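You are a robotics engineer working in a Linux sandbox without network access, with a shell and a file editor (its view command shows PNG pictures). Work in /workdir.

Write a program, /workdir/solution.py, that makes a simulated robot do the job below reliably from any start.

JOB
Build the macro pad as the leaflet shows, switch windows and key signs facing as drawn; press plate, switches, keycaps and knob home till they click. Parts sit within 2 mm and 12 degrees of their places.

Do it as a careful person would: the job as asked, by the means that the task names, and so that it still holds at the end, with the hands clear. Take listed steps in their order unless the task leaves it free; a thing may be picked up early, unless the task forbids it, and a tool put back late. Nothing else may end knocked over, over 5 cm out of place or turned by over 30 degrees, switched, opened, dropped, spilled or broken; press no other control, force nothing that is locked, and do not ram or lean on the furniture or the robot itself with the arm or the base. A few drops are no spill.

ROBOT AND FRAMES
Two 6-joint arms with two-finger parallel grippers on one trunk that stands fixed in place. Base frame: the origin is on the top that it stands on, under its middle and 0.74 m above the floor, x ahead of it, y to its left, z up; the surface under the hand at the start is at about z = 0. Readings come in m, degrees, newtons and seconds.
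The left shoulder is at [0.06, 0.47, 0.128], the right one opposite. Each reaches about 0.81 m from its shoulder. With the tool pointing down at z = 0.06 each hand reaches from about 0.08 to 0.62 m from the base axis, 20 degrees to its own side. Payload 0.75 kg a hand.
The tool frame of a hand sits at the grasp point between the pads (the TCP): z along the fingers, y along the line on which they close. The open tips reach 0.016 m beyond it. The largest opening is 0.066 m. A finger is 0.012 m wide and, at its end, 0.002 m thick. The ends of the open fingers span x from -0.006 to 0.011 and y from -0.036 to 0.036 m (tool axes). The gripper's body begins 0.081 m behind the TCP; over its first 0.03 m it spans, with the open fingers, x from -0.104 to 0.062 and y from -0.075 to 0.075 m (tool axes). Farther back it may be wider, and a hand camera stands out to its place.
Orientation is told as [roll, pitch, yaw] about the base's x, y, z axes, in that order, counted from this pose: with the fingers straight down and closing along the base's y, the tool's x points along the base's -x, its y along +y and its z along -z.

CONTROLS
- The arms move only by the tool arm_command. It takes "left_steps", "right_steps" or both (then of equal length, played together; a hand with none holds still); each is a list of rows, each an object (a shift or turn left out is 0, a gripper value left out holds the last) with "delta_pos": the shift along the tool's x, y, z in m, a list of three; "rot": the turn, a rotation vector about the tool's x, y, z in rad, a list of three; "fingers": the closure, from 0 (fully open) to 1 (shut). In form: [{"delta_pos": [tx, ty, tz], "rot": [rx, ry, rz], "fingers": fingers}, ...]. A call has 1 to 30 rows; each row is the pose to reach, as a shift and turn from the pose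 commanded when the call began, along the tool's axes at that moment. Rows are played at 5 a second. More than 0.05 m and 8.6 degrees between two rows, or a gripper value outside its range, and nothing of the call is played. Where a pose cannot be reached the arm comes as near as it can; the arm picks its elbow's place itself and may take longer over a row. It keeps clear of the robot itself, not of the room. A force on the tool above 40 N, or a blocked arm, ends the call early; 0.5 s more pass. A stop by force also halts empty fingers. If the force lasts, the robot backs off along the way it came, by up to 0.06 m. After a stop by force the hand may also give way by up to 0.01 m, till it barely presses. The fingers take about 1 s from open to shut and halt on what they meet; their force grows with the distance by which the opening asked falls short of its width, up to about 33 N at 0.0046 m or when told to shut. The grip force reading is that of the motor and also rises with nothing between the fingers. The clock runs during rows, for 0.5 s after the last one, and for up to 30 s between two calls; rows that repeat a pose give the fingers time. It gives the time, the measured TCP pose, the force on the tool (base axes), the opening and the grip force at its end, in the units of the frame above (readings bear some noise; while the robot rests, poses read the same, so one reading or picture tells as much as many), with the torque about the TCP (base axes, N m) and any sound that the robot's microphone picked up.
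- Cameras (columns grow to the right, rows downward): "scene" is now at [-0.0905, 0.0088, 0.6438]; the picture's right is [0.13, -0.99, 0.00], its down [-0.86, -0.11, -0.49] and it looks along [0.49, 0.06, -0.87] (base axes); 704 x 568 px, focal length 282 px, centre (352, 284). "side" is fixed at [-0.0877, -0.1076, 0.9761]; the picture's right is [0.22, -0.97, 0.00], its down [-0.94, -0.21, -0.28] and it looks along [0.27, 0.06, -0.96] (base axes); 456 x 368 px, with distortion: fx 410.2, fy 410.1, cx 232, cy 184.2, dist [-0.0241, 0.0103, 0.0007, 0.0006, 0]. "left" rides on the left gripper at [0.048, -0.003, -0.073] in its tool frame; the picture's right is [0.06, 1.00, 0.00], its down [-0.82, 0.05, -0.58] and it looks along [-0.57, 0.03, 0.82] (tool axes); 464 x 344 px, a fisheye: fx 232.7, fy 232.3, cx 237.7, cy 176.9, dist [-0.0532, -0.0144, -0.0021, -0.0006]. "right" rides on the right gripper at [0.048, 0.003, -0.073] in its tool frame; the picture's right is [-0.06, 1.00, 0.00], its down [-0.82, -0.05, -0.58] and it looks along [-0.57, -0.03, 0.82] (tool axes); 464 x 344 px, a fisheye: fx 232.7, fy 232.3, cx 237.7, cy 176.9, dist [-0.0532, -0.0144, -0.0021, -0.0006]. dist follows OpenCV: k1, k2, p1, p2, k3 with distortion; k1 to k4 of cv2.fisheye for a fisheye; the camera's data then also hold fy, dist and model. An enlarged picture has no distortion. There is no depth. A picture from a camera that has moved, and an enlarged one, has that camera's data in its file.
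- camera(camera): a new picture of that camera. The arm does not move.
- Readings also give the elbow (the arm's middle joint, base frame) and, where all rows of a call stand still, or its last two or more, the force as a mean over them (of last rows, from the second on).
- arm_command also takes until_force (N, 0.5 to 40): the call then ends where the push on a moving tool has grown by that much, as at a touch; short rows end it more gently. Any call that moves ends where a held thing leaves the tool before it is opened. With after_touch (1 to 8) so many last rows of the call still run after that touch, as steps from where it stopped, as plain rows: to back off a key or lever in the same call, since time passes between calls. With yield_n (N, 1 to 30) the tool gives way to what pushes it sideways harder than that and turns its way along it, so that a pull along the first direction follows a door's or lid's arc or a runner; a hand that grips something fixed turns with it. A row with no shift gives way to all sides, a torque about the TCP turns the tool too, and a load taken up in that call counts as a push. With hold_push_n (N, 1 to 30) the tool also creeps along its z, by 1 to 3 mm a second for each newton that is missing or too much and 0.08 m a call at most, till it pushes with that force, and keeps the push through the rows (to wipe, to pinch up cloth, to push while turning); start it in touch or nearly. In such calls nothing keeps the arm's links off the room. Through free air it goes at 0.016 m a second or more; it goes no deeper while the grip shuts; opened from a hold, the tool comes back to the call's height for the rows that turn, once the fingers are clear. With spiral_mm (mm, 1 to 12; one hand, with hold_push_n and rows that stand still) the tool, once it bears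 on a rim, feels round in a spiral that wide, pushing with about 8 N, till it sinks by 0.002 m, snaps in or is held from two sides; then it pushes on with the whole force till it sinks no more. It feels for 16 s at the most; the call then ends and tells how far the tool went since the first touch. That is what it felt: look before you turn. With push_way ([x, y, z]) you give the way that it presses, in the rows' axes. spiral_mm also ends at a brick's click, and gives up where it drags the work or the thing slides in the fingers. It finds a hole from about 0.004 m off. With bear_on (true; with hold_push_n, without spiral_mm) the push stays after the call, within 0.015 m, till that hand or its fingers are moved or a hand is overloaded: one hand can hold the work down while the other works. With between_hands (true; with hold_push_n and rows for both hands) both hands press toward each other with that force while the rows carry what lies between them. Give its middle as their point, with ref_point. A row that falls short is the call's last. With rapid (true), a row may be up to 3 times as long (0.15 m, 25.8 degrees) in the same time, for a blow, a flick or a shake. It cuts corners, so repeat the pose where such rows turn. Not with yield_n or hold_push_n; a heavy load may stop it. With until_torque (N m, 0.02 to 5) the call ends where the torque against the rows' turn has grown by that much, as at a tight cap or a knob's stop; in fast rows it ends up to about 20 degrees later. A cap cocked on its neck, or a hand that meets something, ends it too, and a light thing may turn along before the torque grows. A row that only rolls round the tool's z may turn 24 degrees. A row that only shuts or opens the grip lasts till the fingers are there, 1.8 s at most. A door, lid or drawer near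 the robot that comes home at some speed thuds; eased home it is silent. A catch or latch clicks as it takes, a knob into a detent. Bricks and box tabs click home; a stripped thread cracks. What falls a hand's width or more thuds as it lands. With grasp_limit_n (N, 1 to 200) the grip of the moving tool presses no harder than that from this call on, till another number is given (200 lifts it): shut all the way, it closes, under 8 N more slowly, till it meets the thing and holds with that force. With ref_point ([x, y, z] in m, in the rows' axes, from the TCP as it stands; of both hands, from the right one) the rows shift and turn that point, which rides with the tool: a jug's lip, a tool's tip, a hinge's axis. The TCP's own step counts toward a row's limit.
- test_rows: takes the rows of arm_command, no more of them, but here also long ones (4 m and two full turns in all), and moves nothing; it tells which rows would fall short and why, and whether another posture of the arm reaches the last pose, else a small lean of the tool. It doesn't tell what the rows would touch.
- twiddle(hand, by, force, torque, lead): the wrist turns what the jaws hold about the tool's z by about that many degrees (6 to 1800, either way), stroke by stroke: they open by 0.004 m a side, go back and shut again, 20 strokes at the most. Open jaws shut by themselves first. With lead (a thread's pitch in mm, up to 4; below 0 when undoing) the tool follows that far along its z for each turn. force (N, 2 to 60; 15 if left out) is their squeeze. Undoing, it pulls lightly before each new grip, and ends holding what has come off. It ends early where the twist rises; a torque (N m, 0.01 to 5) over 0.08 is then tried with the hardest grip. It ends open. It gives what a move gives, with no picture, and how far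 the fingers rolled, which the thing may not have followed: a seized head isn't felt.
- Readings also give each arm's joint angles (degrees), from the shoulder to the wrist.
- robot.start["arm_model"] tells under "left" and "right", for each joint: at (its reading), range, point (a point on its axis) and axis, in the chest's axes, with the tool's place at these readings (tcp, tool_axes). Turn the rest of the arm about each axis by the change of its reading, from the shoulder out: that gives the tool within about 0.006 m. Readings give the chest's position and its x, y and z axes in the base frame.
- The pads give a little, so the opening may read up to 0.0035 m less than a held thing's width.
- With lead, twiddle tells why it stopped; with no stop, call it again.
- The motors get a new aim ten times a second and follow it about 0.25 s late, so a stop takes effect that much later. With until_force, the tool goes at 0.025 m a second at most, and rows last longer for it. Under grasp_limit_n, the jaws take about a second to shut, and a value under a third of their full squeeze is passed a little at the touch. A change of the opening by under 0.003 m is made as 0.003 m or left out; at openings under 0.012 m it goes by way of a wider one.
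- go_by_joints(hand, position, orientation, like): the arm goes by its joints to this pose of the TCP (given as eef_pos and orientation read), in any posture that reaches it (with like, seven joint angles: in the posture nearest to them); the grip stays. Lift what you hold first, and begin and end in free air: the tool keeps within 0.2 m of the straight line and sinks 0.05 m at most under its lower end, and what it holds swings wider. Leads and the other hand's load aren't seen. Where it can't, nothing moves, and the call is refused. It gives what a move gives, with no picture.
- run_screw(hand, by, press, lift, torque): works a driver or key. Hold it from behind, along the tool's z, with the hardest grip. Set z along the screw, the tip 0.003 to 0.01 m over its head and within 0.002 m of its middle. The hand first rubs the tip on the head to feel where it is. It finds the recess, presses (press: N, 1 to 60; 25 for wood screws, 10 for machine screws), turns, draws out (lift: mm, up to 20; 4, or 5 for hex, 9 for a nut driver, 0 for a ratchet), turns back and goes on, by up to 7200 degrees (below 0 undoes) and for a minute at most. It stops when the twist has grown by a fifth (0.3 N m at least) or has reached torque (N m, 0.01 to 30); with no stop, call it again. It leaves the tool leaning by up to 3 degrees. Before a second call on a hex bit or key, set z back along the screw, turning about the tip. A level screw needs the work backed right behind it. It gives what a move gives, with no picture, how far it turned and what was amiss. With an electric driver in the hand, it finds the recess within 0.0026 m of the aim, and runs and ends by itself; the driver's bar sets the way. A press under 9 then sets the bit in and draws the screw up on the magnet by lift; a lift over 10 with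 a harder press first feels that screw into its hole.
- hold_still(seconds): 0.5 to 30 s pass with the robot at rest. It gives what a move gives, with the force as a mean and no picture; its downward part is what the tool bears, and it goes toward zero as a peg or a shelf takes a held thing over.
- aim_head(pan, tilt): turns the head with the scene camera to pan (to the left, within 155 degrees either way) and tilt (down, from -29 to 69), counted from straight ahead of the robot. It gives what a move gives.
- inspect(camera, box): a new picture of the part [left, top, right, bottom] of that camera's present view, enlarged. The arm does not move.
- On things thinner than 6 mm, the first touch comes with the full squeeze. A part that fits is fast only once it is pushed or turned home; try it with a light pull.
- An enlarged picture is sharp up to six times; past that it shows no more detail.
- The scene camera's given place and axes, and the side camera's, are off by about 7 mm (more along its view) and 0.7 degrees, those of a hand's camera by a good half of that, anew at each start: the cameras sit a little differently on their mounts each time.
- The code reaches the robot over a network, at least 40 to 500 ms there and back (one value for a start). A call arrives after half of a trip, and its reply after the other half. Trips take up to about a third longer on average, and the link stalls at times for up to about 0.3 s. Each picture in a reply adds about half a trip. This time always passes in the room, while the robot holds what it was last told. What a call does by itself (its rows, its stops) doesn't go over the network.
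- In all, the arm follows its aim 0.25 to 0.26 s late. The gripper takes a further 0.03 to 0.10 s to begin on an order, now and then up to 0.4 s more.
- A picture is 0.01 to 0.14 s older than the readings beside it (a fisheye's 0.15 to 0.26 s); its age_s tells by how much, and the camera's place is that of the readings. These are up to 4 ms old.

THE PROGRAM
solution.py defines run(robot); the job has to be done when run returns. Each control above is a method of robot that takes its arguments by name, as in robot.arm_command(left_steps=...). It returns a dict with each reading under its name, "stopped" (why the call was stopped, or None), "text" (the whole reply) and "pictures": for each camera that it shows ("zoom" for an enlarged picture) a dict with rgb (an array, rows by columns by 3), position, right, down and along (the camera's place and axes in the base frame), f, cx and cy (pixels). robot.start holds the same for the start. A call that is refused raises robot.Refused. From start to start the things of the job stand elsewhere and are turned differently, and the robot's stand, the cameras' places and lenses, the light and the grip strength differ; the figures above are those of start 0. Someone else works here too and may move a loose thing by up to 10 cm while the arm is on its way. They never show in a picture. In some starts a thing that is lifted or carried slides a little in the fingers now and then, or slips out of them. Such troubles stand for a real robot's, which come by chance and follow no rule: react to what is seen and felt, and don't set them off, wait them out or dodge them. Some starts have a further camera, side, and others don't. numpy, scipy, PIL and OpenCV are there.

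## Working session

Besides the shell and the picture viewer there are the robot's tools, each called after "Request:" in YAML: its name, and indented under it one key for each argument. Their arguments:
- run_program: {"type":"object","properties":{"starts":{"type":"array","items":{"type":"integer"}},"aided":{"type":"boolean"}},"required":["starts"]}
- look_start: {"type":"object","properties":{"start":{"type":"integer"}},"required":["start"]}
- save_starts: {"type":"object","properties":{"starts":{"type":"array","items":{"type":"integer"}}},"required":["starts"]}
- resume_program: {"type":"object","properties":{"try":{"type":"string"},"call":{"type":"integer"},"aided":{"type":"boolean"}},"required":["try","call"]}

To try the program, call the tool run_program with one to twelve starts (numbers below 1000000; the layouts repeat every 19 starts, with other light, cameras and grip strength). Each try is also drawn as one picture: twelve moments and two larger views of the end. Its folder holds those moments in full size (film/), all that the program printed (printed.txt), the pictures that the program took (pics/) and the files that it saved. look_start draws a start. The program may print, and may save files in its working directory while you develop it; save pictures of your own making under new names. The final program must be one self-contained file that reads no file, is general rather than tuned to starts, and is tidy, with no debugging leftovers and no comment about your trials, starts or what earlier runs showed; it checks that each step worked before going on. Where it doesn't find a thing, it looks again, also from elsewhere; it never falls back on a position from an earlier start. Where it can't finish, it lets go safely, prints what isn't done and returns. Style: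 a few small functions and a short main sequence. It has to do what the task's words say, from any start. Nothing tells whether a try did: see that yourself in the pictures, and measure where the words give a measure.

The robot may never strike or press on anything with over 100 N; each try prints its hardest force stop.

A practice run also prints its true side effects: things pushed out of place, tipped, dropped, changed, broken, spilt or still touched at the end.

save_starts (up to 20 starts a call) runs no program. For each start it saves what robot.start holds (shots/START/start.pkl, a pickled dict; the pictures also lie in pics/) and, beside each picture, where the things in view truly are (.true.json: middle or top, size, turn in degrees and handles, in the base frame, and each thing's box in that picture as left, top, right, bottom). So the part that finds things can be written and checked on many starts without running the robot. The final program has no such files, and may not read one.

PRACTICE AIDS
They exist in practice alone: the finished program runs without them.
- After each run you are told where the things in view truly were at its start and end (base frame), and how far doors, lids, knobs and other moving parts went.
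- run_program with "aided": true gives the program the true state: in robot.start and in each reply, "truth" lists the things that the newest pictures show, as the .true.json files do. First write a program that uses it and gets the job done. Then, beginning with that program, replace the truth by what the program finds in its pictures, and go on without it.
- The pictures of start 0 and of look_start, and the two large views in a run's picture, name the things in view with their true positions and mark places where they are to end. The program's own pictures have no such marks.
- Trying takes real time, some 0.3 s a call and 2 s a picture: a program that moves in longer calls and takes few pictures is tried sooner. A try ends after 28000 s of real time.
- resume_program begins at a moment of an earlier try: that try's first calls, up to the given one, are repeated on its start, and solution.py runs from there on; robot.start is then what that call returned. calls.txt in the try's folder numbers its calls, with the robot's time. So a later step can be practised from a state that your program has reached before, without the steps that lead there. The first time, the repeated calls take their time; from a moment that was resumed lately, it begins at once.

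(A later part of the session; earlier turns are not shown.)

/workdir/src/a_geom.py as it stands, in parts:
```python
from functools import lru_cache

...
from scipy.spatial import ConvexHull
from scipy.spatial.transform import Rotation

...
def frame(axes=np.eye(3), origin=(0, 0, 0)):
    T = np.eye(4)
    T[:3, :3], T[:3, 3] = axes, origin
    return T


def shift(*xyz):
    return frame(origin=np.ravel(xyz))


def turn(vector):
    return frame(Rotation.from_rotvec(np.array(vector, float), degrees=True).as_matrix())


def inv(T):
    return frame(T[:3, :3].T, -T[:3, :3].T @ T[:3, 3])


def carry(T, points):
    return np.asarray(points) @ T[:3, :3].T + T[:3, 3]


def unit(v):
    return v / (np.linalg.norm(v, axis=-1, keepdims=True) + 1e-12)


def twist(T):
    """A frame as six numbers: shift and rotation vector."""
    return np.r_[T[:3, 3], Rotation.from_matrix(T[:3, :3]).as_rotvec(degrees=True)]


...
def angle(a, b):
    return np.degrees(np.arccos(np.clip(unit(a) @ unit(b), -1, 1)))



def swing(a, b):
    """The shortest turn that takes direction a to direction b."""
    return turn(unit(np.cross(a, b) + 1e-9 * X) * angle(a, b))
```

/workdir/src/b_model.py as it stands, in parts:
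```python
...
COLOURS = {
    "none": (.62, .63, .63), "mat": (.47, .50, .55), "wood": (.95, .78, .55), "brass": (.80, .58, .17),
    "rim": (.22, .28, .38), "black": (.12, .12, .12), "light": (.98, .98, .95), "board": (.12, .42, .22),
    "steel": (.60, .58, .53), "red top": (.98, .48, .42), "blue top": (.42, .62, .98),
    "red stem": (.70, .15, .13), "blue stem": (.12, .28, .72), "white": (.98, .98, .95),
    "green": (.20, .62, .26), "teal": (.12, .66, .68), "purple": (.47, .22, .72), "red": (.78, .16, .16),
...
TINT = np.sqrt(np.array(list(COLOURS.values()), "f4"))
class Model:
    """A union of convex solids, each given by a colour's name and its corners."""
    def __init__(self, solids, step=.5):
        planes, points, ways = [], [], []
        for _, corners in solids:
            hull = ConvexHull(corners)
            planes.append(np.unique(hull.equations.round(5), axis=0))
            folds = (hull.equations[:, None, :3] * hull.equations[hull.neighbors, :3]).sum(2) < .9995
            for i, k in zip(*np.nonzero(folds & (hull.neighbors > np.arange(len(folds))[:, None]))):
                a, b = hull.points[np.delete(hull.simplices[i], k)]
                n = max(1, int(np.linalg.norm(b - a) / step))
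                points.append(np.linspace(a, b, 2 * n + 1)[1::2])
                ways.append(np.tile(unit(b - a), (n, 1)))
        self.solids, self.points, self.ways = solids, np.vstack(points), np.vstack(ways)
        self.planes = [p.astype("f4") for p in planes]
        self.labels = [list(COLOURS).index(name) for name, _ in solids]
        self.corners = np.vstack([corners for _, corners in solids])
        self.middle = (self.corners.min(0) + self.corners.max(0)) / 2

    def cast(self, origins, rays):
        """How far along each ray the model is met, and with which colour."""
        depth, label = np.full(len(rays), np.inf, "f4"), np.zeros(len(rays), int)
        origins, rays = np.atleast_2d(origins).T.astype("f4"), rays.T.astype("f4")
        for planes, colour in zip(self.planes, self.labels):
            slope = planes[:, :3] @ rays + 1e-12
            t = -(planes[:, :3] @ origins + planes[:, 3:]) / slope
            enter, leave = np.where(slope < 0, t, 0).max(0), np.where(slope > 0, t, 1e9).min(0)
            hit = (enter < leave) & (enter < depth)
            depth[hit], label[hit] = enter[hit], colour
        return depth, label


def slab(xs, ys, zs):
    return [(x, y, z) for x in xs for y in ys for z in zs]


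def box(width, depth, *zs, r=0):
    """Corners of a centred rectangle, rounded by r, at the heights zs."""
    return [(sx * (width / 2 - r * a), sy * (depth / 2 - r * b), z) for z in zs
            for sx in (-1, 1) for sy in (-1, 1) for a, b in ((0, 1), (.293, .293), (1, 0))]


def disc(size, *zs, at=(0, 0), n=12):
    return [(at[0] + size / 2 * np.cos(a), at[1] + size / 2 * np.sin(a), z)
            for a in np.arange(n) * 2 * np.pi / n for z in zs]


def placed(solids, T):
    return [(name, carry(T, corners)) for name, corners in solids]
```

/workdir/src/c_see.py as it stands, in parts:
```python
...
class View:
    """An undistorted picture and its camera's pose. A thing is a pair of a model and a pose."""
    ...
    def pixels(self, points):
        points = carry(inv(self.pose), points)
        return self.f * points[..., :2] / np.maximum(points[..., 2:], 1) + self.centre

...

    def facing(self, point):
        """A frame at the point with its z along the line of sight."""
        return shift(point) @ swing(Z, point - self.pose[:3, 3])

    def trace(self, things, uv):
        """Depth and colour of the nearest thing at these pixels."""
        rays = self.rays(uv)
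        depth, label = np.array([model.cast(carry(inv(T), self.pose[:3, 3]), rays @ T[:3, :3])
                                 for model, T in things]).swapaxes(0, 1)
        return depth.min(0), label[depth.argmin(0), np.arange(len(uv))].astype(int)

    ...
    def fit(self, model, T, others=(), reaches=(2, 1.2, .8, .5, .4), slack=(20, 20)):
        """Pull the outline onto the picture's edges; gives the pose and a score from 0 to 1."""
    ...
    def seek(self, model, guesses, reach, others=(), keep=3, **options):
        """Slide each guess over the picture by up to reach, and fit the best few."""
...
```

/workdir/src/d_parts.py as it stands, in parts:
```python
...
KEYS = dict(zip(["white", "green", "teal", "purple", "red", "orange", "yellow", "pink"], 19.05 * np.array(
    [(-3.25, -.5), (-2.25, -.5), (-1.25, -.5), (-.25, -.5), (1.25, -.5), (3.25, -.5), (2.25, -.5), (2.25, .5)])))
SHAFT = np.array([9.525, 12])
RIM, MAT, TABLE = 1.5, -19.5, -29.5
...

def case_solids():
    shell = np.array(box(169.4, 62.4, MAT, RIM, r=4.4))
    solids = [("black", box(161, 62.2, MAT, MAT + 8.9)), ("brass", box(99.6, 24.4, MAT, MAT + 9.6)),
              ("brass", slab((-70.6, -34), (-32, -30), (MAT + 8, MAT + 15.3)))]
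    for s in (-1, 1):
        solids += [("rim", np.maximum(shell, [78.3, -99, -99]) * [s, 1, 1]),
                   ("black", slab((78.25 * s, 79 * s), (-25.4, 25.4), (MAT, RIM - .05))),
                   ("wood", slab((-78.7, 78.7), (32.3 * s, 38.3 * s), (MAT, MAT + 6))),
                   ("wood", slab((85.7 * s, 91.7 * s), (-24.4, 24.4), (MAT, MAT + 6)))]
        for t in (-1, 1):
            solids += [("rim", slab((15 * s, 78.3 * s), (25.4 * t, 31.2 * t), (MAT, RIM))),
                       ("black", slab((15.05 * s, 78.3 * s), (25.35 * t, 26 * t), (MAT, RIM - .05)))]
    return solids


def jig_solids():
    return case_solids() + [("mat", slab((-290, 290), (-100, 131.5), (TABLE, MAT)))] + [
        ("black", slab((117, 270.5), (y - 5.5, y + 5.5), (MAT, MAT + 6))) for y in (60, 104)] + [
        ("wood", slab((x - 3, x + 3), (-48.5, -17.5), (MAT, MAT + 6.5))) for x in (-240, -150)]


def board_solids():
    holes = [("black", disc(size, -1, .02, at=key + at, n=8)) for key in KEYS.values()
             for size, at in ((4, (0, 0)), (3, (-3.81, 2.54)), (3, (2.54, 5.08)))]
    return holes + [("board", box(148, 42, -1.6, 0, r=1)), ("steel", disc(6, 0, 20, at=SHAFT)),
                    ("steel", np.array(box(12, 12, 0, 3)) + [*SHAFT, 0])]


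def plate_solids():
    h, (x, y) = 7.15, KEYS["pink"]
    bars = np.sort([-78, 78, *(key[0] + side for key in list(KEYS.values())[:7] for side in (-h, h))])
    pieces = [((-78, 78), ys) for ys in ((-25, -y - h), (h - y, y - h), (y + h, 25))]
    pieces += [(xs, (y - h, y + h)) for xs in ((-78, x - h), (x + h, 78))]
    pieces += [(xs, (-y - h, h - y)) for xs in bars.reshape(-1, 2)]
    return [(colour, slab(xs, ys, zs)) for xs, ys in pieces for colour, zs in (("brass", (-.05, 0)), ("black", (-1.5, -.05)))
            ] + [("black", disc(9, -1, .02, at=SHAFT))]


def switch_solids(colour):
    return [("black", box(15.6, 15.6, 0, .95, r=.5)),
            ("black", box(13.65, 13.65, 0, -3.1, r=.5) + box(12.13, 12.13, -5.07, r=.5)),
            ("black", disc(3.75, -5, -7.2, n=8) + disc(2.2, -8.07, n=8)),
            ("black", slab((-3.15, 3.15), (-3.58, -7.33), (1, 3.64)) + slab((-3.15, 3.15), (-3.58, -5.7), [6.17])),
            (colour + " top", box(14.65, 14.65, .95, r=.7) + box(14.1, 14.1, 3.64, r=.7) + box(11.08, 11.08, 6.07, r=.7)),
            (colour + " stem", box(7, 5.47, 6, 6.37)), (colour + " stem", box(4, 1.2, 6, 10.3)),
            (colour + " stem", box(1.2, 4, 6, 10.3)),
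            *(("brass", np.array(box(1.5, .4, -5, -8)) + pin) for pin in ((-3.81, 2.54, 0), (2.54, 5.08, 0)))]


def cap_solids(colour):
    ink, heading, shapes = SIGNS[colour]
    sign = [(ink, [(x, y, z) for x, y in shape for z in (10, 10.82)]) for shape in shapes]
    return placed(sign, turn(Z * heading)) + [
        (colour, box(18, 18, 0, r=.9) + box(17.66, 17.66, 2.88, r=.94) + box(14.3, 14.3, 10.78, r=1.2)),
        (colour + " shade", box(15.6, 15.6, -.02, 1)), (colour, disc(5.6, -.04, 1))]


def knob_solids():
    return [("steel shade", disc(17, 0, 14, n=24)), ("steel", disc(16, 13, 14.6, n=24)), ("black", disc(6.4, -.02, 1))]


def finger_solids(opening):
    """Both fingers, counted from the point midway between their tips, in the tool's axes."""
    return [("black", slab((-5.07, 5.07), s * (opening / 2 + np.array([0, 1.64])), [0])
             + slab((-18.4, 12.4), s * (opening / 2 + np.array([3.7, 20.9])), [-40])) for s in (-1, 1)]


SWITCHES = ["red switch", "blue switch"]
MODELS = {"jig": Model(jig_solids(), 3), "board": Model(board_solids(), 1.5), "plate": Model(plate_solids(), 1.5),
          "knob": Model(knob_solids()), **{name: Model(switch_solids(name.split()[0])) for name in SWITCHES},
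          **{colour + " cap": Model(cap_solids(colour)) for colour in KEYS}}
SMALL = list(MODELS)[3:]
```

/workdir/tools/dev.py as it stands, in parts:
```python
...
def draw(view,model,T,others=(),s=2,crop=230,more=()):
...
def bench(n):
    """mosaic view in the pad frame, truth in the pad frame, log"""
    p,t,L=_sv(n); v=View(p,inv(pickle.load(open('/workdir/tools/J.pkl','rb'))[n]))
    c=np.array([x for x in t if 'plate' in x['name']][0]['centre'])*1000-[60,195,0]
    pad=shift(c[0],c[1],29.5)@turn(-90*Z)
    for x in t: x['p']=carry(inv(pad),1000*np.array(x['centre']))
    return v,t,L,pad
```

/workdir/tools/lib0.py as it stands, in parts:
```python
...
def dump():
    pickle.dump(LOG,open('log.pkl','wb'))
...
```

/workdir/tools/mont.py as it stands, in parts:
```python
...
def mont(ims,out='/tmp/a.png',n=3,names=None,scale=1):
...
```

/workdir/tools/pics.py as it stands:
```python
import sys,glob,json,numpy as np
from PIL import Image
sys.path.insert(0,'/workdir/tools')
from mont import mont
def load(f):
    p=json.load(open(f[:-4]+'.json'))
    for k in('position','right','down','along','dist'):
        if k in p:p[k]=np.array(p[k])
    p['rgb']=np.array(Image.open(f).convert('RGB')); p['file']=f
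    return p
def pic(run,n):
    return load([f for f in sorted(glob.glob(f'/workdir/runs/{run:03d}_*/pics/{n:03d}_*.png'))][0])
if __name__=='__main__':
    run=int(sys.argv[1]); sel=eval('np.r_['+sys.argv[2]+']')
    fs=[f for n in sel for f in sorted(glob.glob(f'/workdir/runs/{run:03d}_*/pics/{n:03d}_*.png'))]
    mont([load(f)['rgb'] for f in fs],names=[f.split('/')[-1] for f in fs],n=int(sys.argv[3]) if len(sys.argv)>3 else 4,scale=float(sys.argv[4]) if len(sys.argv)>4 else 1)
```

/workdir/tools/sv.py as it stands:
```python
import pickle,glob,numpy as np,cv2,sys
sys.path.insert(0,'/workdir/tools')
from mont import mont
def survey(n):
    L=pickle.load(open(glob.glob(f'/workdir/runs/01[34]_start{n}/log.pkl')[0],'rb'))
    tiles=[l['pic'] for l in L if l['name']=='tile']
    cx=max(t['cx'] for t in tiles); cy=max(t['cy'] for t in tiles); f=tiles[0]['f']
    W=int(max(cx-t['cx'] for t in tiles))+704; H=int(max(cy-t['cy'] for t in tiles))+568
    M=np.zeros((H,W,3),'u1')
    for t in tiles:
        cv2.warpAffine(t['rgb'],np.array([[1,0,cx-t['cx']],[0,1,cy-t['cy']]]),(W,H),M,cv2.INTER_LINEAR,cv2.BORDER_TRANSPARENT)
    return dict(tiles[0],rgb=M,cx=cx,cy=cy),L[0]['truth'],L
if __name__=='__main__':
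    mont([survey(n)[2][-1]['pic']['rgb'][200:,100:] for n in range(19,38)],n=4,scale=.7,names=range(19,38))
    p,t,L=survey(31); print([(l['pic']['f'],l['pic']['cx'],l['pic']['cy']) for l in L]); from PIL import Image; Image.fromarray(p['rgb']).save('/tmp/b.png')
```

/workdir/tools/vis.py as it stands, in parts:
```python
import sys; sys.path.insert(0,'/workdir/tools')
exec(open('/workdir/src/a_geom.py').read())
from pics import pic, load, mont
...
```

```bash
cd /workdir; python3 - <<'E'
s=open('src/b_model.py').read()
a=s.index('        self.solids, self.points'); b=s.index('def slab')
s=s[:a]+'''        self.solids, self.points, self.ways = solids, np.vstack(points), np.vstack(ways)
        self.planes = [p.astype("f4") for p in planes]
        self.labels = [list(COLOURS).index(name) for name, _ in solids]
        self.corners = np.vstack([corners for _, corners in solids])
        self.middle = (self.corners.min(0) + self.corners.max(0)) / 2
        self.centres = np.array([np.mean(corners, 0) for _, corners in solids])
        self.radii = np.array([length(corners - c).max() for (_, corners), c in zip(solids, self.centres)])

    def cast(self, origins, rays):
        """How far along each ray the model is met, and with which colour."""
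        depth, label = np.full(len(rays), np.inf, "f4"), np.zeros(len(rays), int)
        origins = np.broadcast_to(origins, rays.shape)
        near = cdist(self.centres, origins, "sqeuclidean") - (
            self.centres @ unit(rays).T - (origins * unit(rays)).sum(1)) ** 2 < self.radii[:, None] ** 2
        origins, rays = origins.T.astype("f4"), rays.T.astype("f4")
        for planes, colour, k in zip(self.planes, self.labels, map(np.flatnonzero, near)):
            slope = planes[:, :3] @ rays[:, k] + 1e-12
            t = -(planes[:, :3] @ origins[:, k] + planes[:, 3:]) / slope
            enter, leave = np.where(slope < 0, t, 0).max(0), np.where(slope > 0, t, 1e9).min(0)
            hit = (enter < leave) & (enter < depth[k])
            depth[k[hit]], label[k[hit]] = enter[hit], colour
        return depth, label

    def distance(self, points, most=20):
        """A lower bound of each point's distance from the model; negative inside."""
        gap = np.full(len(points), most, float)
        for planes, k in zip(self.planes, cdist(self.centres, points) < self.radii[:, None] + most):
            gap[k] = np.minimum(gap[k], (planes[:, :3] @ points[k].T + planes[:, 3:]).max(0))
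        return gap


'''+s[b:]
s=s.replace('''def placed(solids, T):''','''def faced(colour, corners):
    """A prism with a coloured top and dark sides."""
    top = np.max(corners, 0)[2] - .05
    return [(colour, np.maximum(corners, [-1e9, -1e9, top])), ("black", np.minimum(corners, [1e9, 1e9, top]))]


def placed(solids, T):''').replace("np.linalg.norm(b - a)","length(b - a)")
open('src/b_model.py','w').write(s)
s=open('src/a_geom.py').read()
s=s.replace("from scipy.spatial.transform","from scipy.spatial.distance import cdist\nfrom scipy.spatial.transform")
s=s.replace('''def unit(v):
    return v / (np.linalg.norm(v, axis=-1, keepdims=True) + 1e-12)''','''def length(v):
    return np.linalg.norm(v, axis=-1)


def unit(v):
    return v / (length(v)[..., None] + 1e-12)''').replace("\n\n\n\ndef swing","\n\n\ndef swing")
open('src/a_geom.py','w').write(s)
s=open('src/d_parts.py').read()
a=s.index('def case_solids'); b=s.index('def switch_solids')
s=s[:a]+'''def case_solids():
    shell = np.array(box(169.4, 62.4, MAT, RIM, r=4.4))
    solids = [("black", box(161, 62.2, MAT, MAT + 8.9)), ("brass", box(99.6, 24.4, MAT, MAT + 9.6)),
              ("brass", slab((-70.6, -34), (-32, -30), (MAT + 8, MAT + 15.3)))]
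    for s in (-1, 1):
        solids += [("rim", np.maximum(shell, [78.3, -99, -99]) * [s, 1, 1]),
                   ("black", slab((78.25 * s, 79 * s), (-25.4, 25.4), (MAT, RIM - .05)))]
        for t in (-1, 1):
            solids += [("rim", slab((15 * s, 78.3 * s), (25.4 * t, 31.2 * t), (MAT, RIM))),
                       ("black", slab((15.05 * s, 78.3 * s), (25.35 * t, 26 * t), (MAT, RIM - .05)))]
    return solids


def mat_solids():
    solids = [("mat", slab((-290, 290), (-100, 131.5), (TABLE, MAT)))]
    for s in (-1, 1):
        solids += [("wood", slab((-78.7, 78.7), (32.3 * s, 38.3 * s), (MAT, MAT + 6))),
                   ("wood", slab((85.7 * s, 91.7 * s), (-24.4, 24.4), (MAT, MAT + 6))),
                   ("wood", slab(45 * s + np.array([-198, -192]), (-48.5, -17.5), (MAT, MAT + 6.5))),
                   ("black", slab((117, 270.5), 22 * s + np.array([76.5, 87.5]), (MAT, MAT + 6)))]
    return solids


def leaflet_solids():
    return placed([("light", slab((-212, 212), (0, 302), (-4, 0))), ("black", slab((8, 195), (12, 78), (-1, .1))),
                   ("brass", slab((17, 186), (20, 71), (-1, .2)))], turn(60 * X))


def board_solids():
    holes = [("black", disc(size, -1, .02, at=key + at, n=8)) for key in KEYS.values()
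             for size, at in ((4, (0, 0)), (2.4, (-3.81, 2.54)), (2.4, (2.54, 5.08)))]
    return holes + faced("board", box(148, 42, -1.6, 0, r=1.3)) + faced("light", np.add(box(12, 12, 0, 3), [*SHAFT, 0])) + [
        ("steel", disc(6, 0, 19.4, at=SHAFT)), ("black", np.add(box(10.3, 10.3, 0, 1), [-47, 10, 0]))]


def plate_solids():
    h, (x, y) = 7.15, KEYS["pink"]
    bars = np.sort([-78, 78, *(key[0] + side for key in list(KEYS.values())[:7] for side in (-h, h))])
    pieces = [((-78, 78), ys) for ys in ((-25, -y - h), (h - y, y - h), (y + h, 25))]
    pieces += [(xs, (y - h, y + h)) for xs in ((-78, x - h), (x + h, 78))]
    pieces += [(xs, (-y - h, h - y)) for xs in bars.reshape(-1, 2)]
    return sum((faced("brass", slab(xs, ys, (-1.5, 0))) for xs, ys in pieces), [("black", disc(9, -1, .02, at=SHAFT))])


'''+s[b:]
a=s.index('def finger_solids')
s=s[:a]+'''SWITCHES = ["red switch", "blue switch"]
MODELS = {"board": Model(board_solids(), 1), "plate": Model(plate_solids(), 1), "knob": Model(knob_solids()),
          **{name: Model(switch_solids(name.split()[0])) for name in SWITCHES},
          **{colour + " cap": Model(cap_solids(colour)) for colour in KEYS}}
FLAT, SMALL = list(MODELS)[:2], list(MODELS)[2:]
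JIG, LEAFLET = Model(case_solids() + mat_solids(), 3), Model(leaflet_solids(), 6)
GROUND = Model(mat_solids() + [("none", box(2000, 2000, TABLE - 99, TABLE))], 99)
STAND = Model([("black", disc(110, 0, 30)), ("black", box(80, 80, 0, 150)), ("black", disc(50, 0, 600))]
              + [("black", disc(290, 0, 25, at=(60, y))) for y in (-470, 470)], 99)
'''
open('src/d_parts.py','w').write(s)
E
cat > src/e_find.py <<'E'

# ---------------------------------------------------------------- recognising loose parts

GRID = np.stack(np.meshgrid(*[1.5 * (np.arange(26) - 12.5)] * 2, [0]), -1)[:, :, 0]
OPPONENT = np.array([(.58, .58, .58), (1.4, -1.4, 0), (.8, .8, -1.6)], "f4").T


@dataclass(eq=False)
class Part:
    name: str
    pose: np.ndarray
    score: float
    model = property(lambda self: MODELS[self.name])
    thing = property(lambda self: (self.model, self.pose))
    middle = property(lambda self: carry(self.pose, self.model.middle))


def patterns(patches):
    """Band-passed brightness and colour of square patches, for every small shift, as unit vectors."""
    patches = np.asarray(patches, "f4") @ OPPONENT
    bands = gaussian_filter(patches, (0, .6, .6, 0)) - gaussian_filter(patches, (0, 3, 3, 0))
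    windows = np.lib.stride_tricks.sliding_window_view(bands, (20, 20), (1, 2))
    return unit(windows.reshape(len(patches), 7, 7, -1))


def drawing(model, axes):
    """The model as seen along the z of these axes."""
    points = carry(shift(model.middle) @ axes, GRID.reshape(-1, 3) - 30 * Z)
    points = np.vstack([points + axes[:3, :2] @ d for d in ((.2, .55), (-.55, .2), (-.2, -.55), (.55, -.2))])
    return TINT[model.cast(points, np.tile(axes[:3, 2], (len(points), 1)))[1]].reshape(4, *GRID.shape).mean(0)


@lru_cache(None)
def gallery(name, n=200):
    z, around = np.linspace(-1, 1, 2 * n + 1)[1::2], np.arange(n) * np.pi * (3 - 5 ** .5)
    axes = [swing(Z, (r * np.cos(a), r * np.sin(a), h)) for h, r, a in zip(z, np.sqrt(1 - z * z), around)]
    return axes, patterns([drawing(MODELS[name], a) for a in axes])[:, 3, 3].copy()


def patches(view, frames):
    uv = np.vstack([view.pixels(carry(T, GRID)) for T in frames])
    return patterns(view.sample(uv, .75 * view.f / view.depth(frames[0][:3, 3])).reshape(-1, *GRID.shape))


def matched(view, name, guess, others=()):
    """The small part fitted from this guess, scored by its outline and its likeness."""
    model = MODELS[name]
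    T, score = view.fit(model, guess, others, slack=(8, 15))
    sight = view.facing(carry(T, model.middle))
    drawn = patterns([drawing(model, frame((inv(T) @ sight)[:3, :3]))])
    return Part(name, T, score * (drawn[0, 3, 3] @ patches(view, [sight])[0, 3, 3]))


def recognise(view, point, names=SMALL, others=(), tries=6):
    """The small part that best explains the picture round a point."""
    frames = [view.facing(point) @ turn(Z * roll) for roll in range(0, 360, 15)]
    seen, guesses, distinct = patches(view, frames).reshape(24 * 49, -1), [], []
    for name in names:
        axes, drawn = gallery(name)
        match = (drawn @ seen.T).reshape(-1, 49)
        for k in np.argsort(-match.max(1))[:60]:
            v, u = divmod(match[k].argmax(), 7)
            centre = frames[k % 24] @ shift(1.5 * u - 4.5, 1.5 * v - 4.5, 0)
            guesses.append(Part(name, centre @ inv(shift(MODELS[name].middle) @ axes[k // 24]), match[k].max()))
    for guess in sorted(guesses, key=lambda part: -part.score):
        first = 2 if guess.name == "knob" else 0
        if len(distinct) < tries and not any(other.name == guess.name and (
                other.pose * guess.pose)[:3, first:3].sum(0).min() > .85 for other in distinct):
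            distinct.append(guess)
    return best(matched(view, guess.name, guess.pose, others) for guess in distinct)


def best(parts):
    return max(parts, key=lambda part: part.score, default=None)


def drop(model, T, things):
    """How far the model can sink till it rests on the things."""
    above = carry(T, model.corners) + 40 * Z
    down = np.tile(-Z, (len(above), 1))
    return min(other.cast(carry(inv(P), above), down @ P[:3, :3])[0].min() for other, P in things) - 40


def rested(view, part, things):
    """The part slid along the line of sight till it lies on the things."""
    sight = part.middle - view.pose[:3, 3]
    for _ in range(3):
        part.pose = shift(-sight / sight[2] * drop(*part.thing, things)) @ part.pose
    return part


class Plan:
    """A picture laid out on a level plane, one cell to the mm."""

    def __init__(self, view, xs, ys, height=MAT):
        self.view, self.points = view, np.stack(np.meshgrid(np.arange(*xs), np.arange(*ys), [height]), -1)[:, :, 0]
        self.uv = view.pixels(self.points)
        self.colour = view.sample(self.uv, view.f / view.depth(self.points.mean((0, 1))))
        self.free = ((self.uv > 0) & (self.uv < view.size)).all(2)

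    def hide(self, things):
        """Leave out the cells that show these things; a part on a dark rack still counts."""
        label = self.view.trace(things, self.uv[::2, ::2].reshape(-1, 2))[1].reshape(self.uv[::2, ::2].shape[:2])
        hidden = cv2.dilate((label > 1).astype("u1"), np.ones((3, 3)))
        self.free &= cv2.resize(hidden, self.free.shape[::-1]) == 0

    def flat_part(self, name):
        """The board or the plate, sought round the largest patch of its colour."""
        tint = self.colour @ OPPONENT[:, 1:]
        hue = unit(TINT[MODELS[name].labels[-5 if name == "board" else 1]] @ OPPONENT[:, 1:])
        alike = (unit(tint - np.median(tint[self.free], 0)) @ hue > .85) & self.free
        alike = alike * np.clip(length(tint - np.median(tint[self.free], 0)) / .06 - .7, 0, 1)
        point = self.points.reshape(-1, 3)[cv2.GaussianBlur(alike, (0, 0), 25).argmax()]
        rough, _ = self.view.seek(MODELS[name], [shift(point) @ turn(Z * a) for a in range(0, 360, 5)], 50,
                                  reaches=(6, 4, 3, 2, 1.5))
        level = shift(rough[:3, 3]) @ swing(rough[:3, 2], Z) @ frame(rough[:3, :3])
        guesses = [level @ turn((a, b, c)) for a in (-10, 0, 10) for b in (-12, -6, 0, 6, 12) for c in (-3, 0, 3, 177, 180, 183)]
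        return Part(name, *self.view.seek(MODELS[name], guesses, 12, reaches=(3, 2, 1.5, 1, 1)))

    def spots(self):
        """Points where something of a small part's size stands out from its surroundings."""
        plain = cv2.medianBlur((255 * self.colour).astype("u1"), 45) / np.float32(255)
        odd = np.minimum(length((self.colour - plain) @ OPPONENT) / .1, 1) * self.free
        odd = cv2.GaussianBlur(cv2.morphologyEx(odd, cv2.MORPH_OPEN, np.ones((2, 2))), (0, 0), 4)
        return self.points[(odd == cv2.dilate(odd, np.ones((13, 13)))) & (odd > .25)],odd
E
python3 - <<'E'
s=open('/workdir/src/a_geom.py').read()
s=s.replace("from functools","from dataclasses import dataclass\nfrom functools"); open('/workdir/src/a_geom.py','w').write(s)
s=open('/workdir/src/c_see.py').read()
s=s.replace('''    def facing(''','''    def sample(self, uv, grain):
        """Colours at a grid of pixels, averaged over grain pixels."""
        grain = max(1., grain)
        small = cv2.resize(self.soft, None, fx=1 / grain, fy=1 / grain, interpolation=cv2.INTER_AREA)
        return cv2.remap(small, ((uv + .5) / grain - .5).astype("f4"), None, cv2.INTER_LINEAR,
                         borderMode=cv2.BORDER_REPLICATE)

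    def facing(''')
open('/workdir/src/c_see.py','w').write(s)
E
cat > /tmp/m.py <<'E'
exec(open('tools/dev.py').read())
ims=[]; OUT={}
for n in map(int,sys.argv[1:]):
    v,t,L,pad=bench(n); t0=time.time(); I=np.eye(4)
    w=View(L[0]['pic'],v.pose)
    LT,ql=w.seek(LEAFLET,[shift(x,208,TABLE+3)@turn(Z*a) for x in (-60,40,140) for a in range(-12,13,4)],70,reaches=(20,10,6,5),slack=(50,50,1,1,1,10))
    P=Plan(v,(-400,450),(-310,260)); P.hide([(JIG,I),(LEAFLET,LT),(STAND,inv(pad))]); t1=time.time()
    F=[P.flat_part(x) for x in FLAT]; t2=time.time()
    print(n,'leaflet',twist(LT),'%.2f'%ql,*[(f.middle-x['p'],'%.2f'%f.score,round(angle(f.pose[:3,2],Z)-x['tilt'])) for f,x in zip(F,t)],'%.1f %.1f'%(t1-t0,t2-t1),flush=True)
    OUT[n]=(LT,[(f.name,f.pose,f.score) for f in F])
pickle.dump(OUT,open(f'/tmp/flat{sys.argv[1]}.pkl','wb'))
E
export OMP_NUM_THREADS=1; python3 /tmp/m.py $(seq 19 28) > /tmp/o1 & python3 /tmp/m.py $(seq 29 37) > /tmp/o2; wait; cat /tmp/o1 /tmp/o2
```

```text
19 leaflet [100.54 207.54 -26.27   0.04   0.14  -2.53] 0.97 (array([-146.06, -203.15,    5.15]), '0.32', 9) (array([ 0.8 , -1.6 ,  3.29]), '0.78', 1) 0.4 8.8
20 leaflet [  0.77 208.65 -26.16   0.01   0.01  -1.  ] 0.97 (array([-164.82, -156.54,   13.52]), '0.30', 12) (array([ 1.03, -2.05,  3.51]), '0.77', 2) 0.3 8.9
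21 leaflet [-26.82 211.14 -26.02   0.14  -0.04   3.62] 0.97 (array([-255.43, -193.25,   28.22]), '0.00', 16) (array([ 1.05, -1.96,  3.71]), '0.74', 2) 0.3 8.5
22 leaflet [-51.43 197.22 -30.05   1.2    0.34   1.1 ] 0.89 (array([-211.24, -194.26,   10.91]), '0.36', 12) (array([ 0.53, -1.01,  2.38]), '0.77', 2) 0.4 8.7
23 leaflet [ -5.29 207.63 -26.37   0.29   0.02  -3.29] 0.97 (array([-317.73, -148.66,   28.59]), '0.00', 8) (array([ 1.36, -2.04,  3.41]), '0.76', 1) 0.3 8.3
24 leaflet [-63.01 205.8  -26.38   0.25   0.07  -5.82] 0.97 (array([-163.51, -137.68,   16.01]), '0.79', 21) (array([ 0.57, -1.56,  2.66]), '0.73', 2) 0.4 9.7
25 leaflet [-102.04  201.83  -26.44    0.4     0.03   -6.68] 0.98 (array([-232.5 , -222.8 ,   22.01]), '0.00', 9) (array([ 1.72, -2.7 ,  4.26]), '0.72', 2) 0.3 9.6
26 leaflet [-31.29 194.8  -32.71   1.3    0.63   1.55] 0.83 (array([-152.64, -187.69,   17.43]), '0.34', 16) (array([ 0.99, -1.81,  3.15]), '0.75', 2) 0.4 10.5
27 leaflet [-87.09 199.45 -26.78   0.23   0.1    1.15] 0.96 (array([-268.75, -269.36,   -9.09]), '0.35', 9) (array([ 0.91, -1.46,  2.68]), '0.80', 2) 0.4 10.7
28 leaflet [-65.21 217.14 -22.96  -0.68  -0.29  -4.48] 0.94 (array([-416.49, -197.8 ,   17.92]), '0.25', 14) (array([ 1.31, -2.21,  3.71]), '0.78', 1) 0.4 10.5
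29 leaflet [-62.   209.63 -26.2    0.43   0.06   7.95] 0.98 (array([-148.3 , -206.67,    7.27]), '0.36', 6) (array([ 0.47, -0.93,  2.09]), '0.77', 2) 0.4 8.8
30 leaflet [ -3.13 216.34 -24.35  -0.22   0.07  -0.49] 0.97 (array([-239.35, -232.7 ,   23.41]), '0.00', 11) (array([ 0.6 , -1.18,  2.47]), '0.74', 2) 0.3 8.3
31 leaflet [-58.15 211.39 -25.31  -0.16   0.08   2.55] 0.97 (array([-170.35, -197.13,   43.53]), '0.18', 7) (array([ 0.22, -0.56,  1.29]), '0.79', 2) 0.3 10.9
32 leaflet [ -5.71 199.12 -28.41   0.8   -0.36   9.56] 0.96 (array([-140.42, -211.51,   -0.78]), '0.36', 7) (array([ 0.54, -0.93,  2.22]), '0.78', 2) 0.3 9.5
33 leaflet [ 22.1  212.05 -25.49  -0.05   0.08  -4.76] 0.98 (array([-239.77, -166.49,   19.35]), '0.24', 7) (array([ 0.85, -1.56,  2.76]), '0.76', 2) 0.3 9.0
34 leaflet [-24.67 197.53 -28.37   0.72   0.21  -4.12] 0.95 (array([-172.37, -261.26,    5.05]), '0.12', 8) (array([ 0.5 , -1.58,  2.82]), '0.74', 2) 0.3 9.3
35 leaflet [ 13.61 215.09 -23.86  -0.91   0.03   4.11] 0.96 (array([-167.07, -188.82,   15.66]), '0.32', -5) (array([ 0.85, -1.64,  2.96]), '0.79', 2) 0.4 10.0
36 leaflet [ -0.12 206.04 -26.     0.22  -0.07  -0.01] 0.97 (array([-291.31, -154.99,   29.69]), '0.00', 8) (array([ 1.  , -1.55,  3.57]), '0.75', 2) 0.4 9.5
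37 leaflet [-35.95 201.78 -27.32   0.66   0.02   6.2 ] 0.97 (array([-176.48, -206.99,   19.76]), '0.28', 15) (array([ 0.95, -1.87,  3.07]), '0.74', 2) 0.4 10.7
```

```bash
cd /workdir; python3 - <<'E'
s=open('src/e_find.py').read()
a=s.index('        tint = self.colour @'); b=s.index('        rough, _')
s=s[:a]+'''        tint = (self.colour - np.median(self.colour[self.free], 0)) @ OPPONENT[:, 1:]
        hue = unit(TINT[list(COLOURS).index(FLAT[name])] @ OPPONENT[:, 1:])
        alike = self.free * (unit(tint) @ hue > .85) * np.clip(length(tint) / .06 - .7, 0, 1)
        point = self.points.reshape(-1, 3)[cv2.GaussianBlur(alike, (0, 0), 25).argmax()]
'''+s[b:]
open('src/e_find.py','w').write(s)
s=open('src/d_parts.py').read()
s=s.replace('FLAT, SMALL = list(MODELS)[:2], list(MODELS)[2:]','FLAT, SMALL = {"board": "board", "plate": "brass"}, list(MODELS)[2:]')
open('src/d_parts.py','w').write(s)
E
export OMP_NUM_THREADS=1; python3 /tmp/m.py $(seq 19 28) > /tmp/o1 & python3 /tmp/m.py $(seq 29 37) > /tmp/o2; wait; cat /tmp/o1 /tmp/o2 | sed 's/leaflet.*\] 0\.[0-9]* (array/(/' | cut -c1-70
```

```text
19 (([ 0.05, -0.02, -0.4 ]), '0.84', 1) (array([ 0.8 , -1.6 ,  3.29]),
20 (([-20.41,  42.45, -43.64]), '0.45', 3) (array([ 1.03, -2.04,  3.5 
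21 (([-0.47,  0.75, -1.4 ]), '0.86', 1) (array([ 1.05, -1.96,  3.71]),
22 (([ 1.79, -1.13,  3.93]), '0.84', 1) (array([ 0.53, -1.01,  2.38]),
23 (([-0.59,  1.63, -2.24]), '0.81', 0) (array([ 1.36, -2.04,  3.41]),
24 (([ -7.26,  27.51, -42.06]), '0.36', 5) (array([ 0.57, -1.56,  2.66
25 (([ 2.74, -2.05,  3.8 ]), '0.85', -1) (array([ 1.72, -2.7 ,  4.26])
26 (([ 0.17,  0.42, -1.36]), '0.83', 1) (array([ 0.99, -1.81,  3.15]),
27 (([ 1.05, -1.22,  2.26]), '0.87', 0) (array([ 0.91, -1.46,  2.68]),
28 (([ 62.62, -10.32,   3.3 ]), '0.42', 22) (array([ 1.31, -2.21,  3.7
29 (([-0.1 ,  0.63, -1.67]), '0.91', 1) (array([ 0.47, -0.93,  2.09]),
30 (([-0.31,  0.5 , -0.95]), '0.87', 0) (array([ 0.6 , -1.18,  2.47]),
31 (([ 0.02,  0.47, -1.05]), '0.82', 1) (array([ 0.22, -0.56,  1.29]),
32 (([ -9.46,  10.35, -25.49]), '0.65', 11) (array([ 0.54, -0.93,  2.2
33 (([321.58, -41.35,  48.02]), '0.31', -6) (array([ 0.85, -1.56,  2.7
34 (([-0.94,  1.62, -2.23]), '0.83', 0) (array([ 0.5 , -1.58,  2.82]),
35 (([ 6.16, -4.82, 13.71]), '0.67', -2) (array([ 0.85, -1.64,  2.96])
36 (([ 37.46,  15.67, -20.38]), '0.31', 1) (array([ 1.  , -1.55,  3.57
37 (([-0.23,  0.29, -1.05]), '0.83', 0) (array([ 0.95, -1.87,  3.07]),
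```

```bash
cd /workdir; cat > /tmp/l.py <<'E'
exec(open('tools/dev.py').read())
F={**pickle.load(open('/tmp/flat19.pkl','rb')),**pickle.load(open('/tmp/flat29.pkl','rb'))}; ims=[]
N=(20,24,28,32,33,35,36,27)
for n in N:
    v,t,L,pad=bench(n); im=draw(v,MODELS['board'],F[n][1][0][1],s=1,crop=0); u=v.pixels(t[0]['p']).astype(int)
    ims.append(cv2.copyMakeBorder(im,230,230,230,230,0)[u[1]:u[1]+460,u[0]:u[0]+460])
mont(ims,n=4,names=N)
E
OMP_NUM_THREADS=1 python3 /tmp/l.py
```

```text
(no output)
```

View /tmp/a.png

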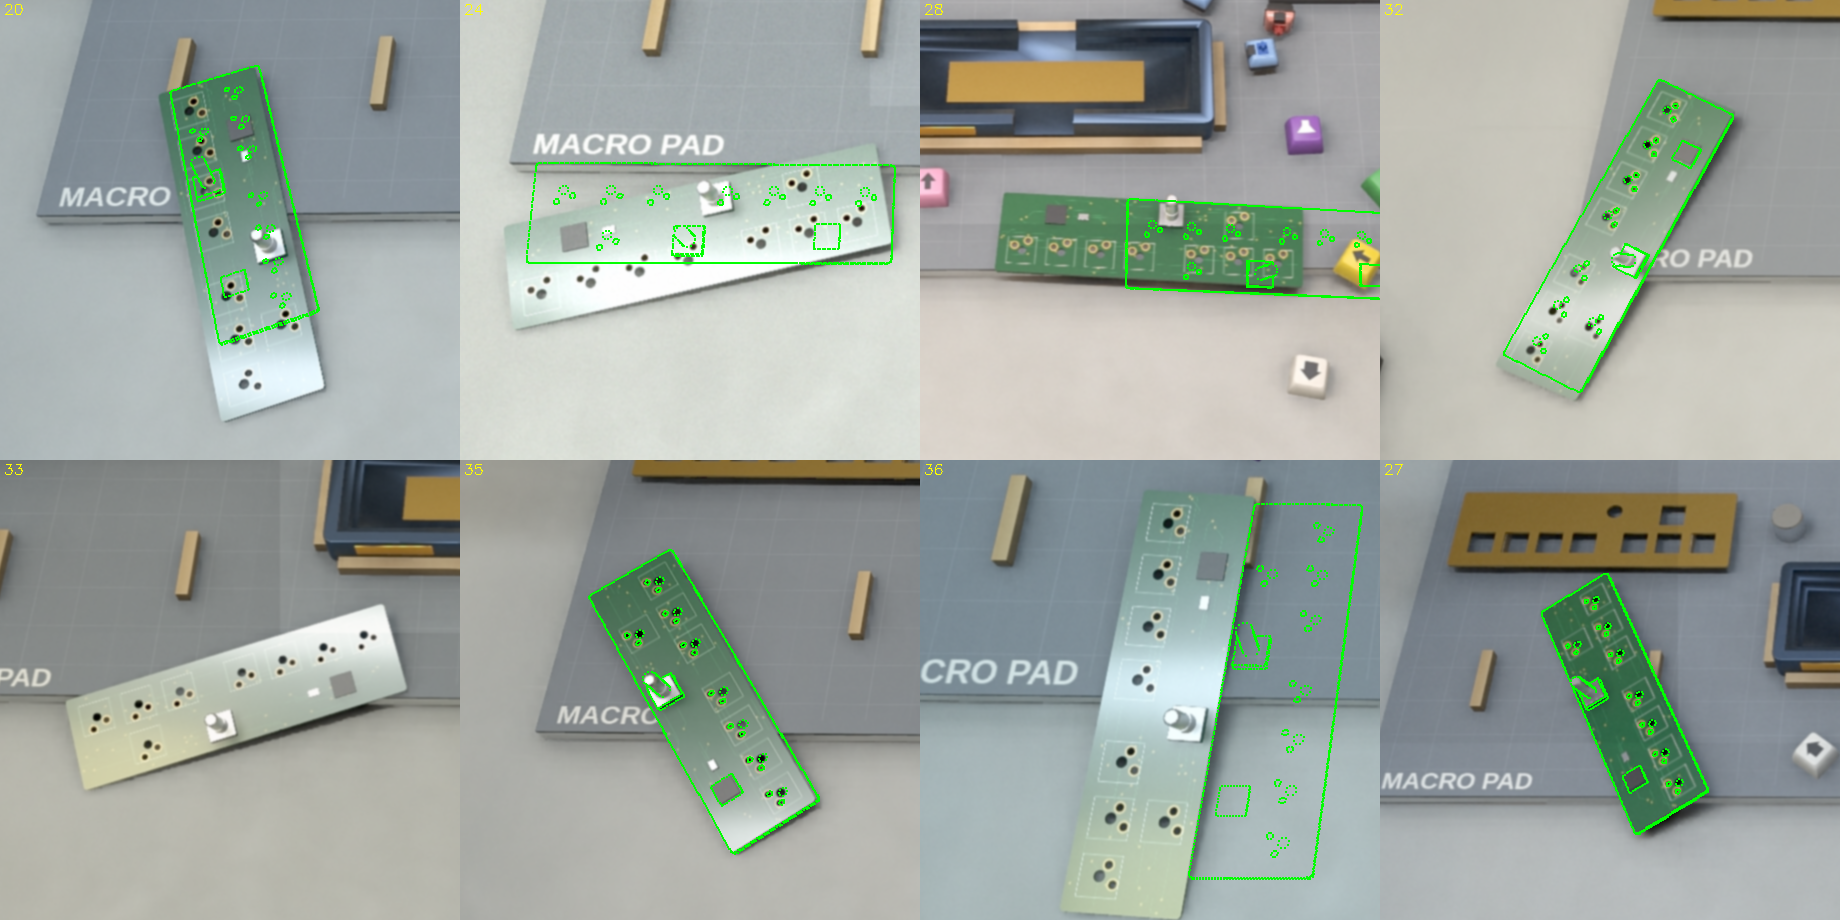

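```bash
cd /workdir; python3 - <<'E'
s=open('src/e_find.py').read()
a=s.index('    def flat_part'); b=s.index('    def spots')
s=s[:a]+'''    def flat_part(self, name):
        """The board or the plate, found by the pattern of its eight key holes."""
        weights, size = FLAT[name]
        holes = cv2.morphologyEx(self.colour @ np.float32(weights), cv2.MORPH_BLACKHAT, np.ones((size, size)))
        holes = cv2.GaussianBlur(np.clip(holes - .04, 0, .15) * self.free, (0, 0), 2.5)
        holes, (h, w), found = np.pad(np.sqrt(holes), 80), holes.shape, []
        for yaw in range(0, 360, 3):
            for stretch in (.88, .92, .96, 1, 1.04, 1.08, 1.12):
                cells = np.round(np.multiply(list(KEYS.values()), [stretch, 1]) @ turn(-yaw * Z)[:2, :2] + 80)
                match = sum(holes[v:v + h:2, u:u + w:2] for u, v in cells.astype(int))
                found.append((match.max(), yaw, self.points[::2, ::2].reshape(-1, 3)[match.argmax()]))
        _, yaw, point = max(found, key=lambda triple: triple[0])
        guesses = [shift(point) @ turn(Z * (yaw + c)) @ turn((a, b, 0))
                   for a in (-10, 0, 10) for b in (-12, -6, 0, 6, 12) for c in range(-6, 7, 2)]
        return Part(name, *self.view.seek(MODELS[name], guesses, 6, keep=6, reaches=(3, 2, 1.5, 1, 1), slack=(8, 8)))

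'''+s[b:]
open('src/e_find.py','w').write(s)
s=open('src/d_parts.py').read()
s=s.replace('{"board": "board", "plate": "brass"}','{"board": ((.3, .4, .3), 7), "plate": ((1, 0, -1), 17)}')
open('src/d_parts.py','w').write(s)
E
export OMP_NUM_THREADS=1; python3 /tmp/m.py $(seq 19 28) > /tmp/o1 & python3 /tmp/m.py $(seq 29 37) > /tmp/o2; wait; cat /tmp/o1 /tmp/o2 | sed 's/leaflet.*\] 0\.[0-9]* (array/(/'
```

```text
29 (([ 61.12, 149.66, -11.53]), '0.40', 3) (array([ 0.38, -0.74,  1.78]), '0.77', 2) 0.5 47.8
30 (([36.42, 78.44, -0.38]), '0.41', 0) (array([ 0.47, -0.91,  2.05]), '0.75', 2) 0.3 16.2
31 (([ 51.32, 156.35, -11.95]), '0.43', 3) (array([ 0.11, -0.3 ,  0.93]), '0.79', 2) 0.3 13.9
32 (([ 78.17, 148.45, -11.37]), '0.39', -6) (array([ 0.42, -0.69,  1.84]), '0.78', 2) 0.3 15.1
33 (([-91.19, 170.47, -11.91]), '0.42', -10) (array([ 0.66, -1.23,  2.28]), '0.76', 2) 0.3 15.0
34 (([ 37.93,  94.57, -19.94]), '0.41', -2) (array([ 0.41, -1.36,  2.5 ]), '0.74', 2) 0.4 16.1
35 (([ 28.83, 142.32,   2.61]), '0.40', -4) (array([ 0.75, -1.44,  2.68]), '0.79', 2) 0.3 15.4
36 (([-30.09, 160.92,  -1.06]), '0.42', -7) (array([ 0.88, -1.36,  3.23]), '0.75', 2) 0.4 15.8
37 (([-30.34, 131.4 , -14.56]), '0.43', -4) (array([ 0.78, -1.55,  2.62]), '0.74', 2) 0.4 16.1
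```

```bash
cd /workdir; free -m; cat /tmp/o1; python3 - <<'E'
s=open('/tmp/m.py').read()
s=s.replace("F=[P.flat_part(x) for x in FLAT];","F=[P.flat_part('plate')]; P.hide([F[0].thing]); F.insert(0,P.flat_part('board'));")
open('/tmp/m.py','w').write(s)
s=open('src/e_find.py').read()
s=s.replace("self.points[::2, ::2].reshape(-1, 3)[match.argmax()]))","self.points[::2, ::2][divmod(match.argmax(), match.shape[1])]))")
open('src/e_find.py','w').write(s)
E
export OMP_NUM_THREADS=1; python3 /tmp/m.py $(seq 19 28) > /tmp/o1 & python3 /tmp/m.py $(seq 29 37) > /tmp/o2; wait; cat /tmp/o1 /tmp/o2 | sed 's/leaflet.*\] 0\.[0-9]* (array/(/'
```

```text
               total        used        free      shared  buff/cache   available
Mem:            3984         331        3612          13         259        3653
Swap:              0           0           0
19 (([-5.92, -0.87, -3.81]), '0.57', 2) (array([ 0.69, -1.36,  2.92]), '0.78', 1) 0.4 10.4
20 (([-0.58,  1.44, -1.73]), '0.75', 0) (array([ 0.86, -1.73,  3.07]), '0.77', 2) 0.4 10.4
21 (([  5.95, 122.39,  -0.99]), '0.43', 1) (array([ 0.91, -1.74,  3.36]), '0.74', 2) 0.4 10.2
22 (([-28.7 , 166.32, -19.39]), '0.42', 5) (array([ 0.42, -0.76,  1.98]), '0.77', 2) 0.4 9.9
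23 (([-57.42, 166.82,  -0.56]), '0.44', -7) (array([ 1.13, -1.71,  2.95]), '0.76', 2) 0.4 9.9
24 (([0.11, 0.44, 0.57]), '0.72', 0) (array([ 0.47, -1.31,  2.32]), '0.73', 2) 0.4 10.0
25 (([ 93.79, 246.75,  -4.28]), '0.40', 4) (array([ 1.38, -2.19,  3.54]), '0.73', 2) 0.3 9.9
26 (([ 0.18,  0.4 , -1.33]), '0.83', 1) (array([ 0.81, -1.48,  2.68]), '0.76', 2) 0.4 9.8
27 (([-29.6 , 118.94, -22.2 ]), '0.43', -10) (array([ 0.67, -1.01,  2.04]), '0.80', 2) 0.4 9.6
28 (([-266.65,  156.3 ,  -16.16]), '0.42', 4) (array([ 1.08, -1.77,  3.07]), '0.78', 1) 0.3 9.0
29 (([ 60.95, 150.29, -12.59]), '0.40', 3) (array([ 0.38, -0.74,  1.78]), '0.77', 2) 0.4 9.9
30 (([36.24, 79.18, -1.6 ]), '0.41', 0) (array([ 0.47, -0.91,  2.05]), '0.75', 2) 0.4 10.0
31 (([ 51.49, 155.72, -11.01]), '0.43', 3) (array([ 0.11, -0.3 ,  0.93]), '0.79', 2) 0.3 9.7
32 (([45.33, -0.14, -4.95]), '0.34', 11) (array([ 0.42, -0.69,  1.84]), '0.78', 2) 0.3 10.0
33 (([ -3.07,  10.07, -22.64]), '0.54', -9) (array([ 0.66, -1.23,  2.28]), '0.76', 2) 0.4 10.1
34 (([-0.45,  0.61, -0.52]), '0.83', 0) (array([ 0.41, -1.36,  2.5 ]), '0.74', 2) 0.3 10.1
35 (([  4.15, 155.89, -17.27]), '0.42', -4) (array([ 0.75, -1.44,  2.68]), '0.79', 2) 0.3 9.8
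36 (([ -3.44,   2.54, -13.85]), '0.50', 5) (array([ 0.88, -1.36,  3.23]), '0.75', 2) 0.3 10.4
37 (([ 14.51, 258.06,   2.22]), '0.37', 2) (array([ 0.78, -1.55,  2.62]), '0.74', 2) 0.4 9.7
```

```bash
cd /workdir; python3 - <<'E'
s=open('src/e_find.py').read()
s=s.replace('''hidden = cv2.dilate((label > 1).astype("u1"), np.ones((3, 3)))''','''hidden = cv2.erode(cv2.dilate((label > 1).astype("u1"), np.ones((11, 11))), np.ones((9, 9)))''')
open('src/e_find.py','w').write(s)
E
cat > /tmp/l.py <<'E'
exec(open('tools/dev.py').read())
F={**pickle.load(open('/tmp/flat19.pkl','rb')),**pickle.load(open('/tmp/flat29.pkl','rb'))}; ims=[]; I=np.eye(4)
for n in (19,25,32,33,36,37):
    v,t,L,pad=bench(n); P=Plan(v,(-400,450),(-310,260)); P.hide([(JIG,I),(LEAFLET,F[n][0]),(STAND,inv(pad)),(MODELS['plate'],F[n][1][1][1])])
    holes = cv2.morphologyEx(P.colour @ np.float32((.3,.4,.3)), cv2.MORPH_BLACKHAT, np.ones((7,7)))
    holes = cv2.GaussianBlur(np.clip(holes - .04, 0, .15) * P.free, (0, 0), 2.5)
    im=(P.colour*255*(.4+.4*P.free[...,None])).astype('u1'); im[...,0]=np.maximum(im[...,0],np.clip(np.sqrt(holes)*900,0,255)); ims.append(im[::-1])
mont(ims,n=2)
E
OMP_NUM_THREADS=1 python3 /tmp/l.py
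```

```text
(no output)
```

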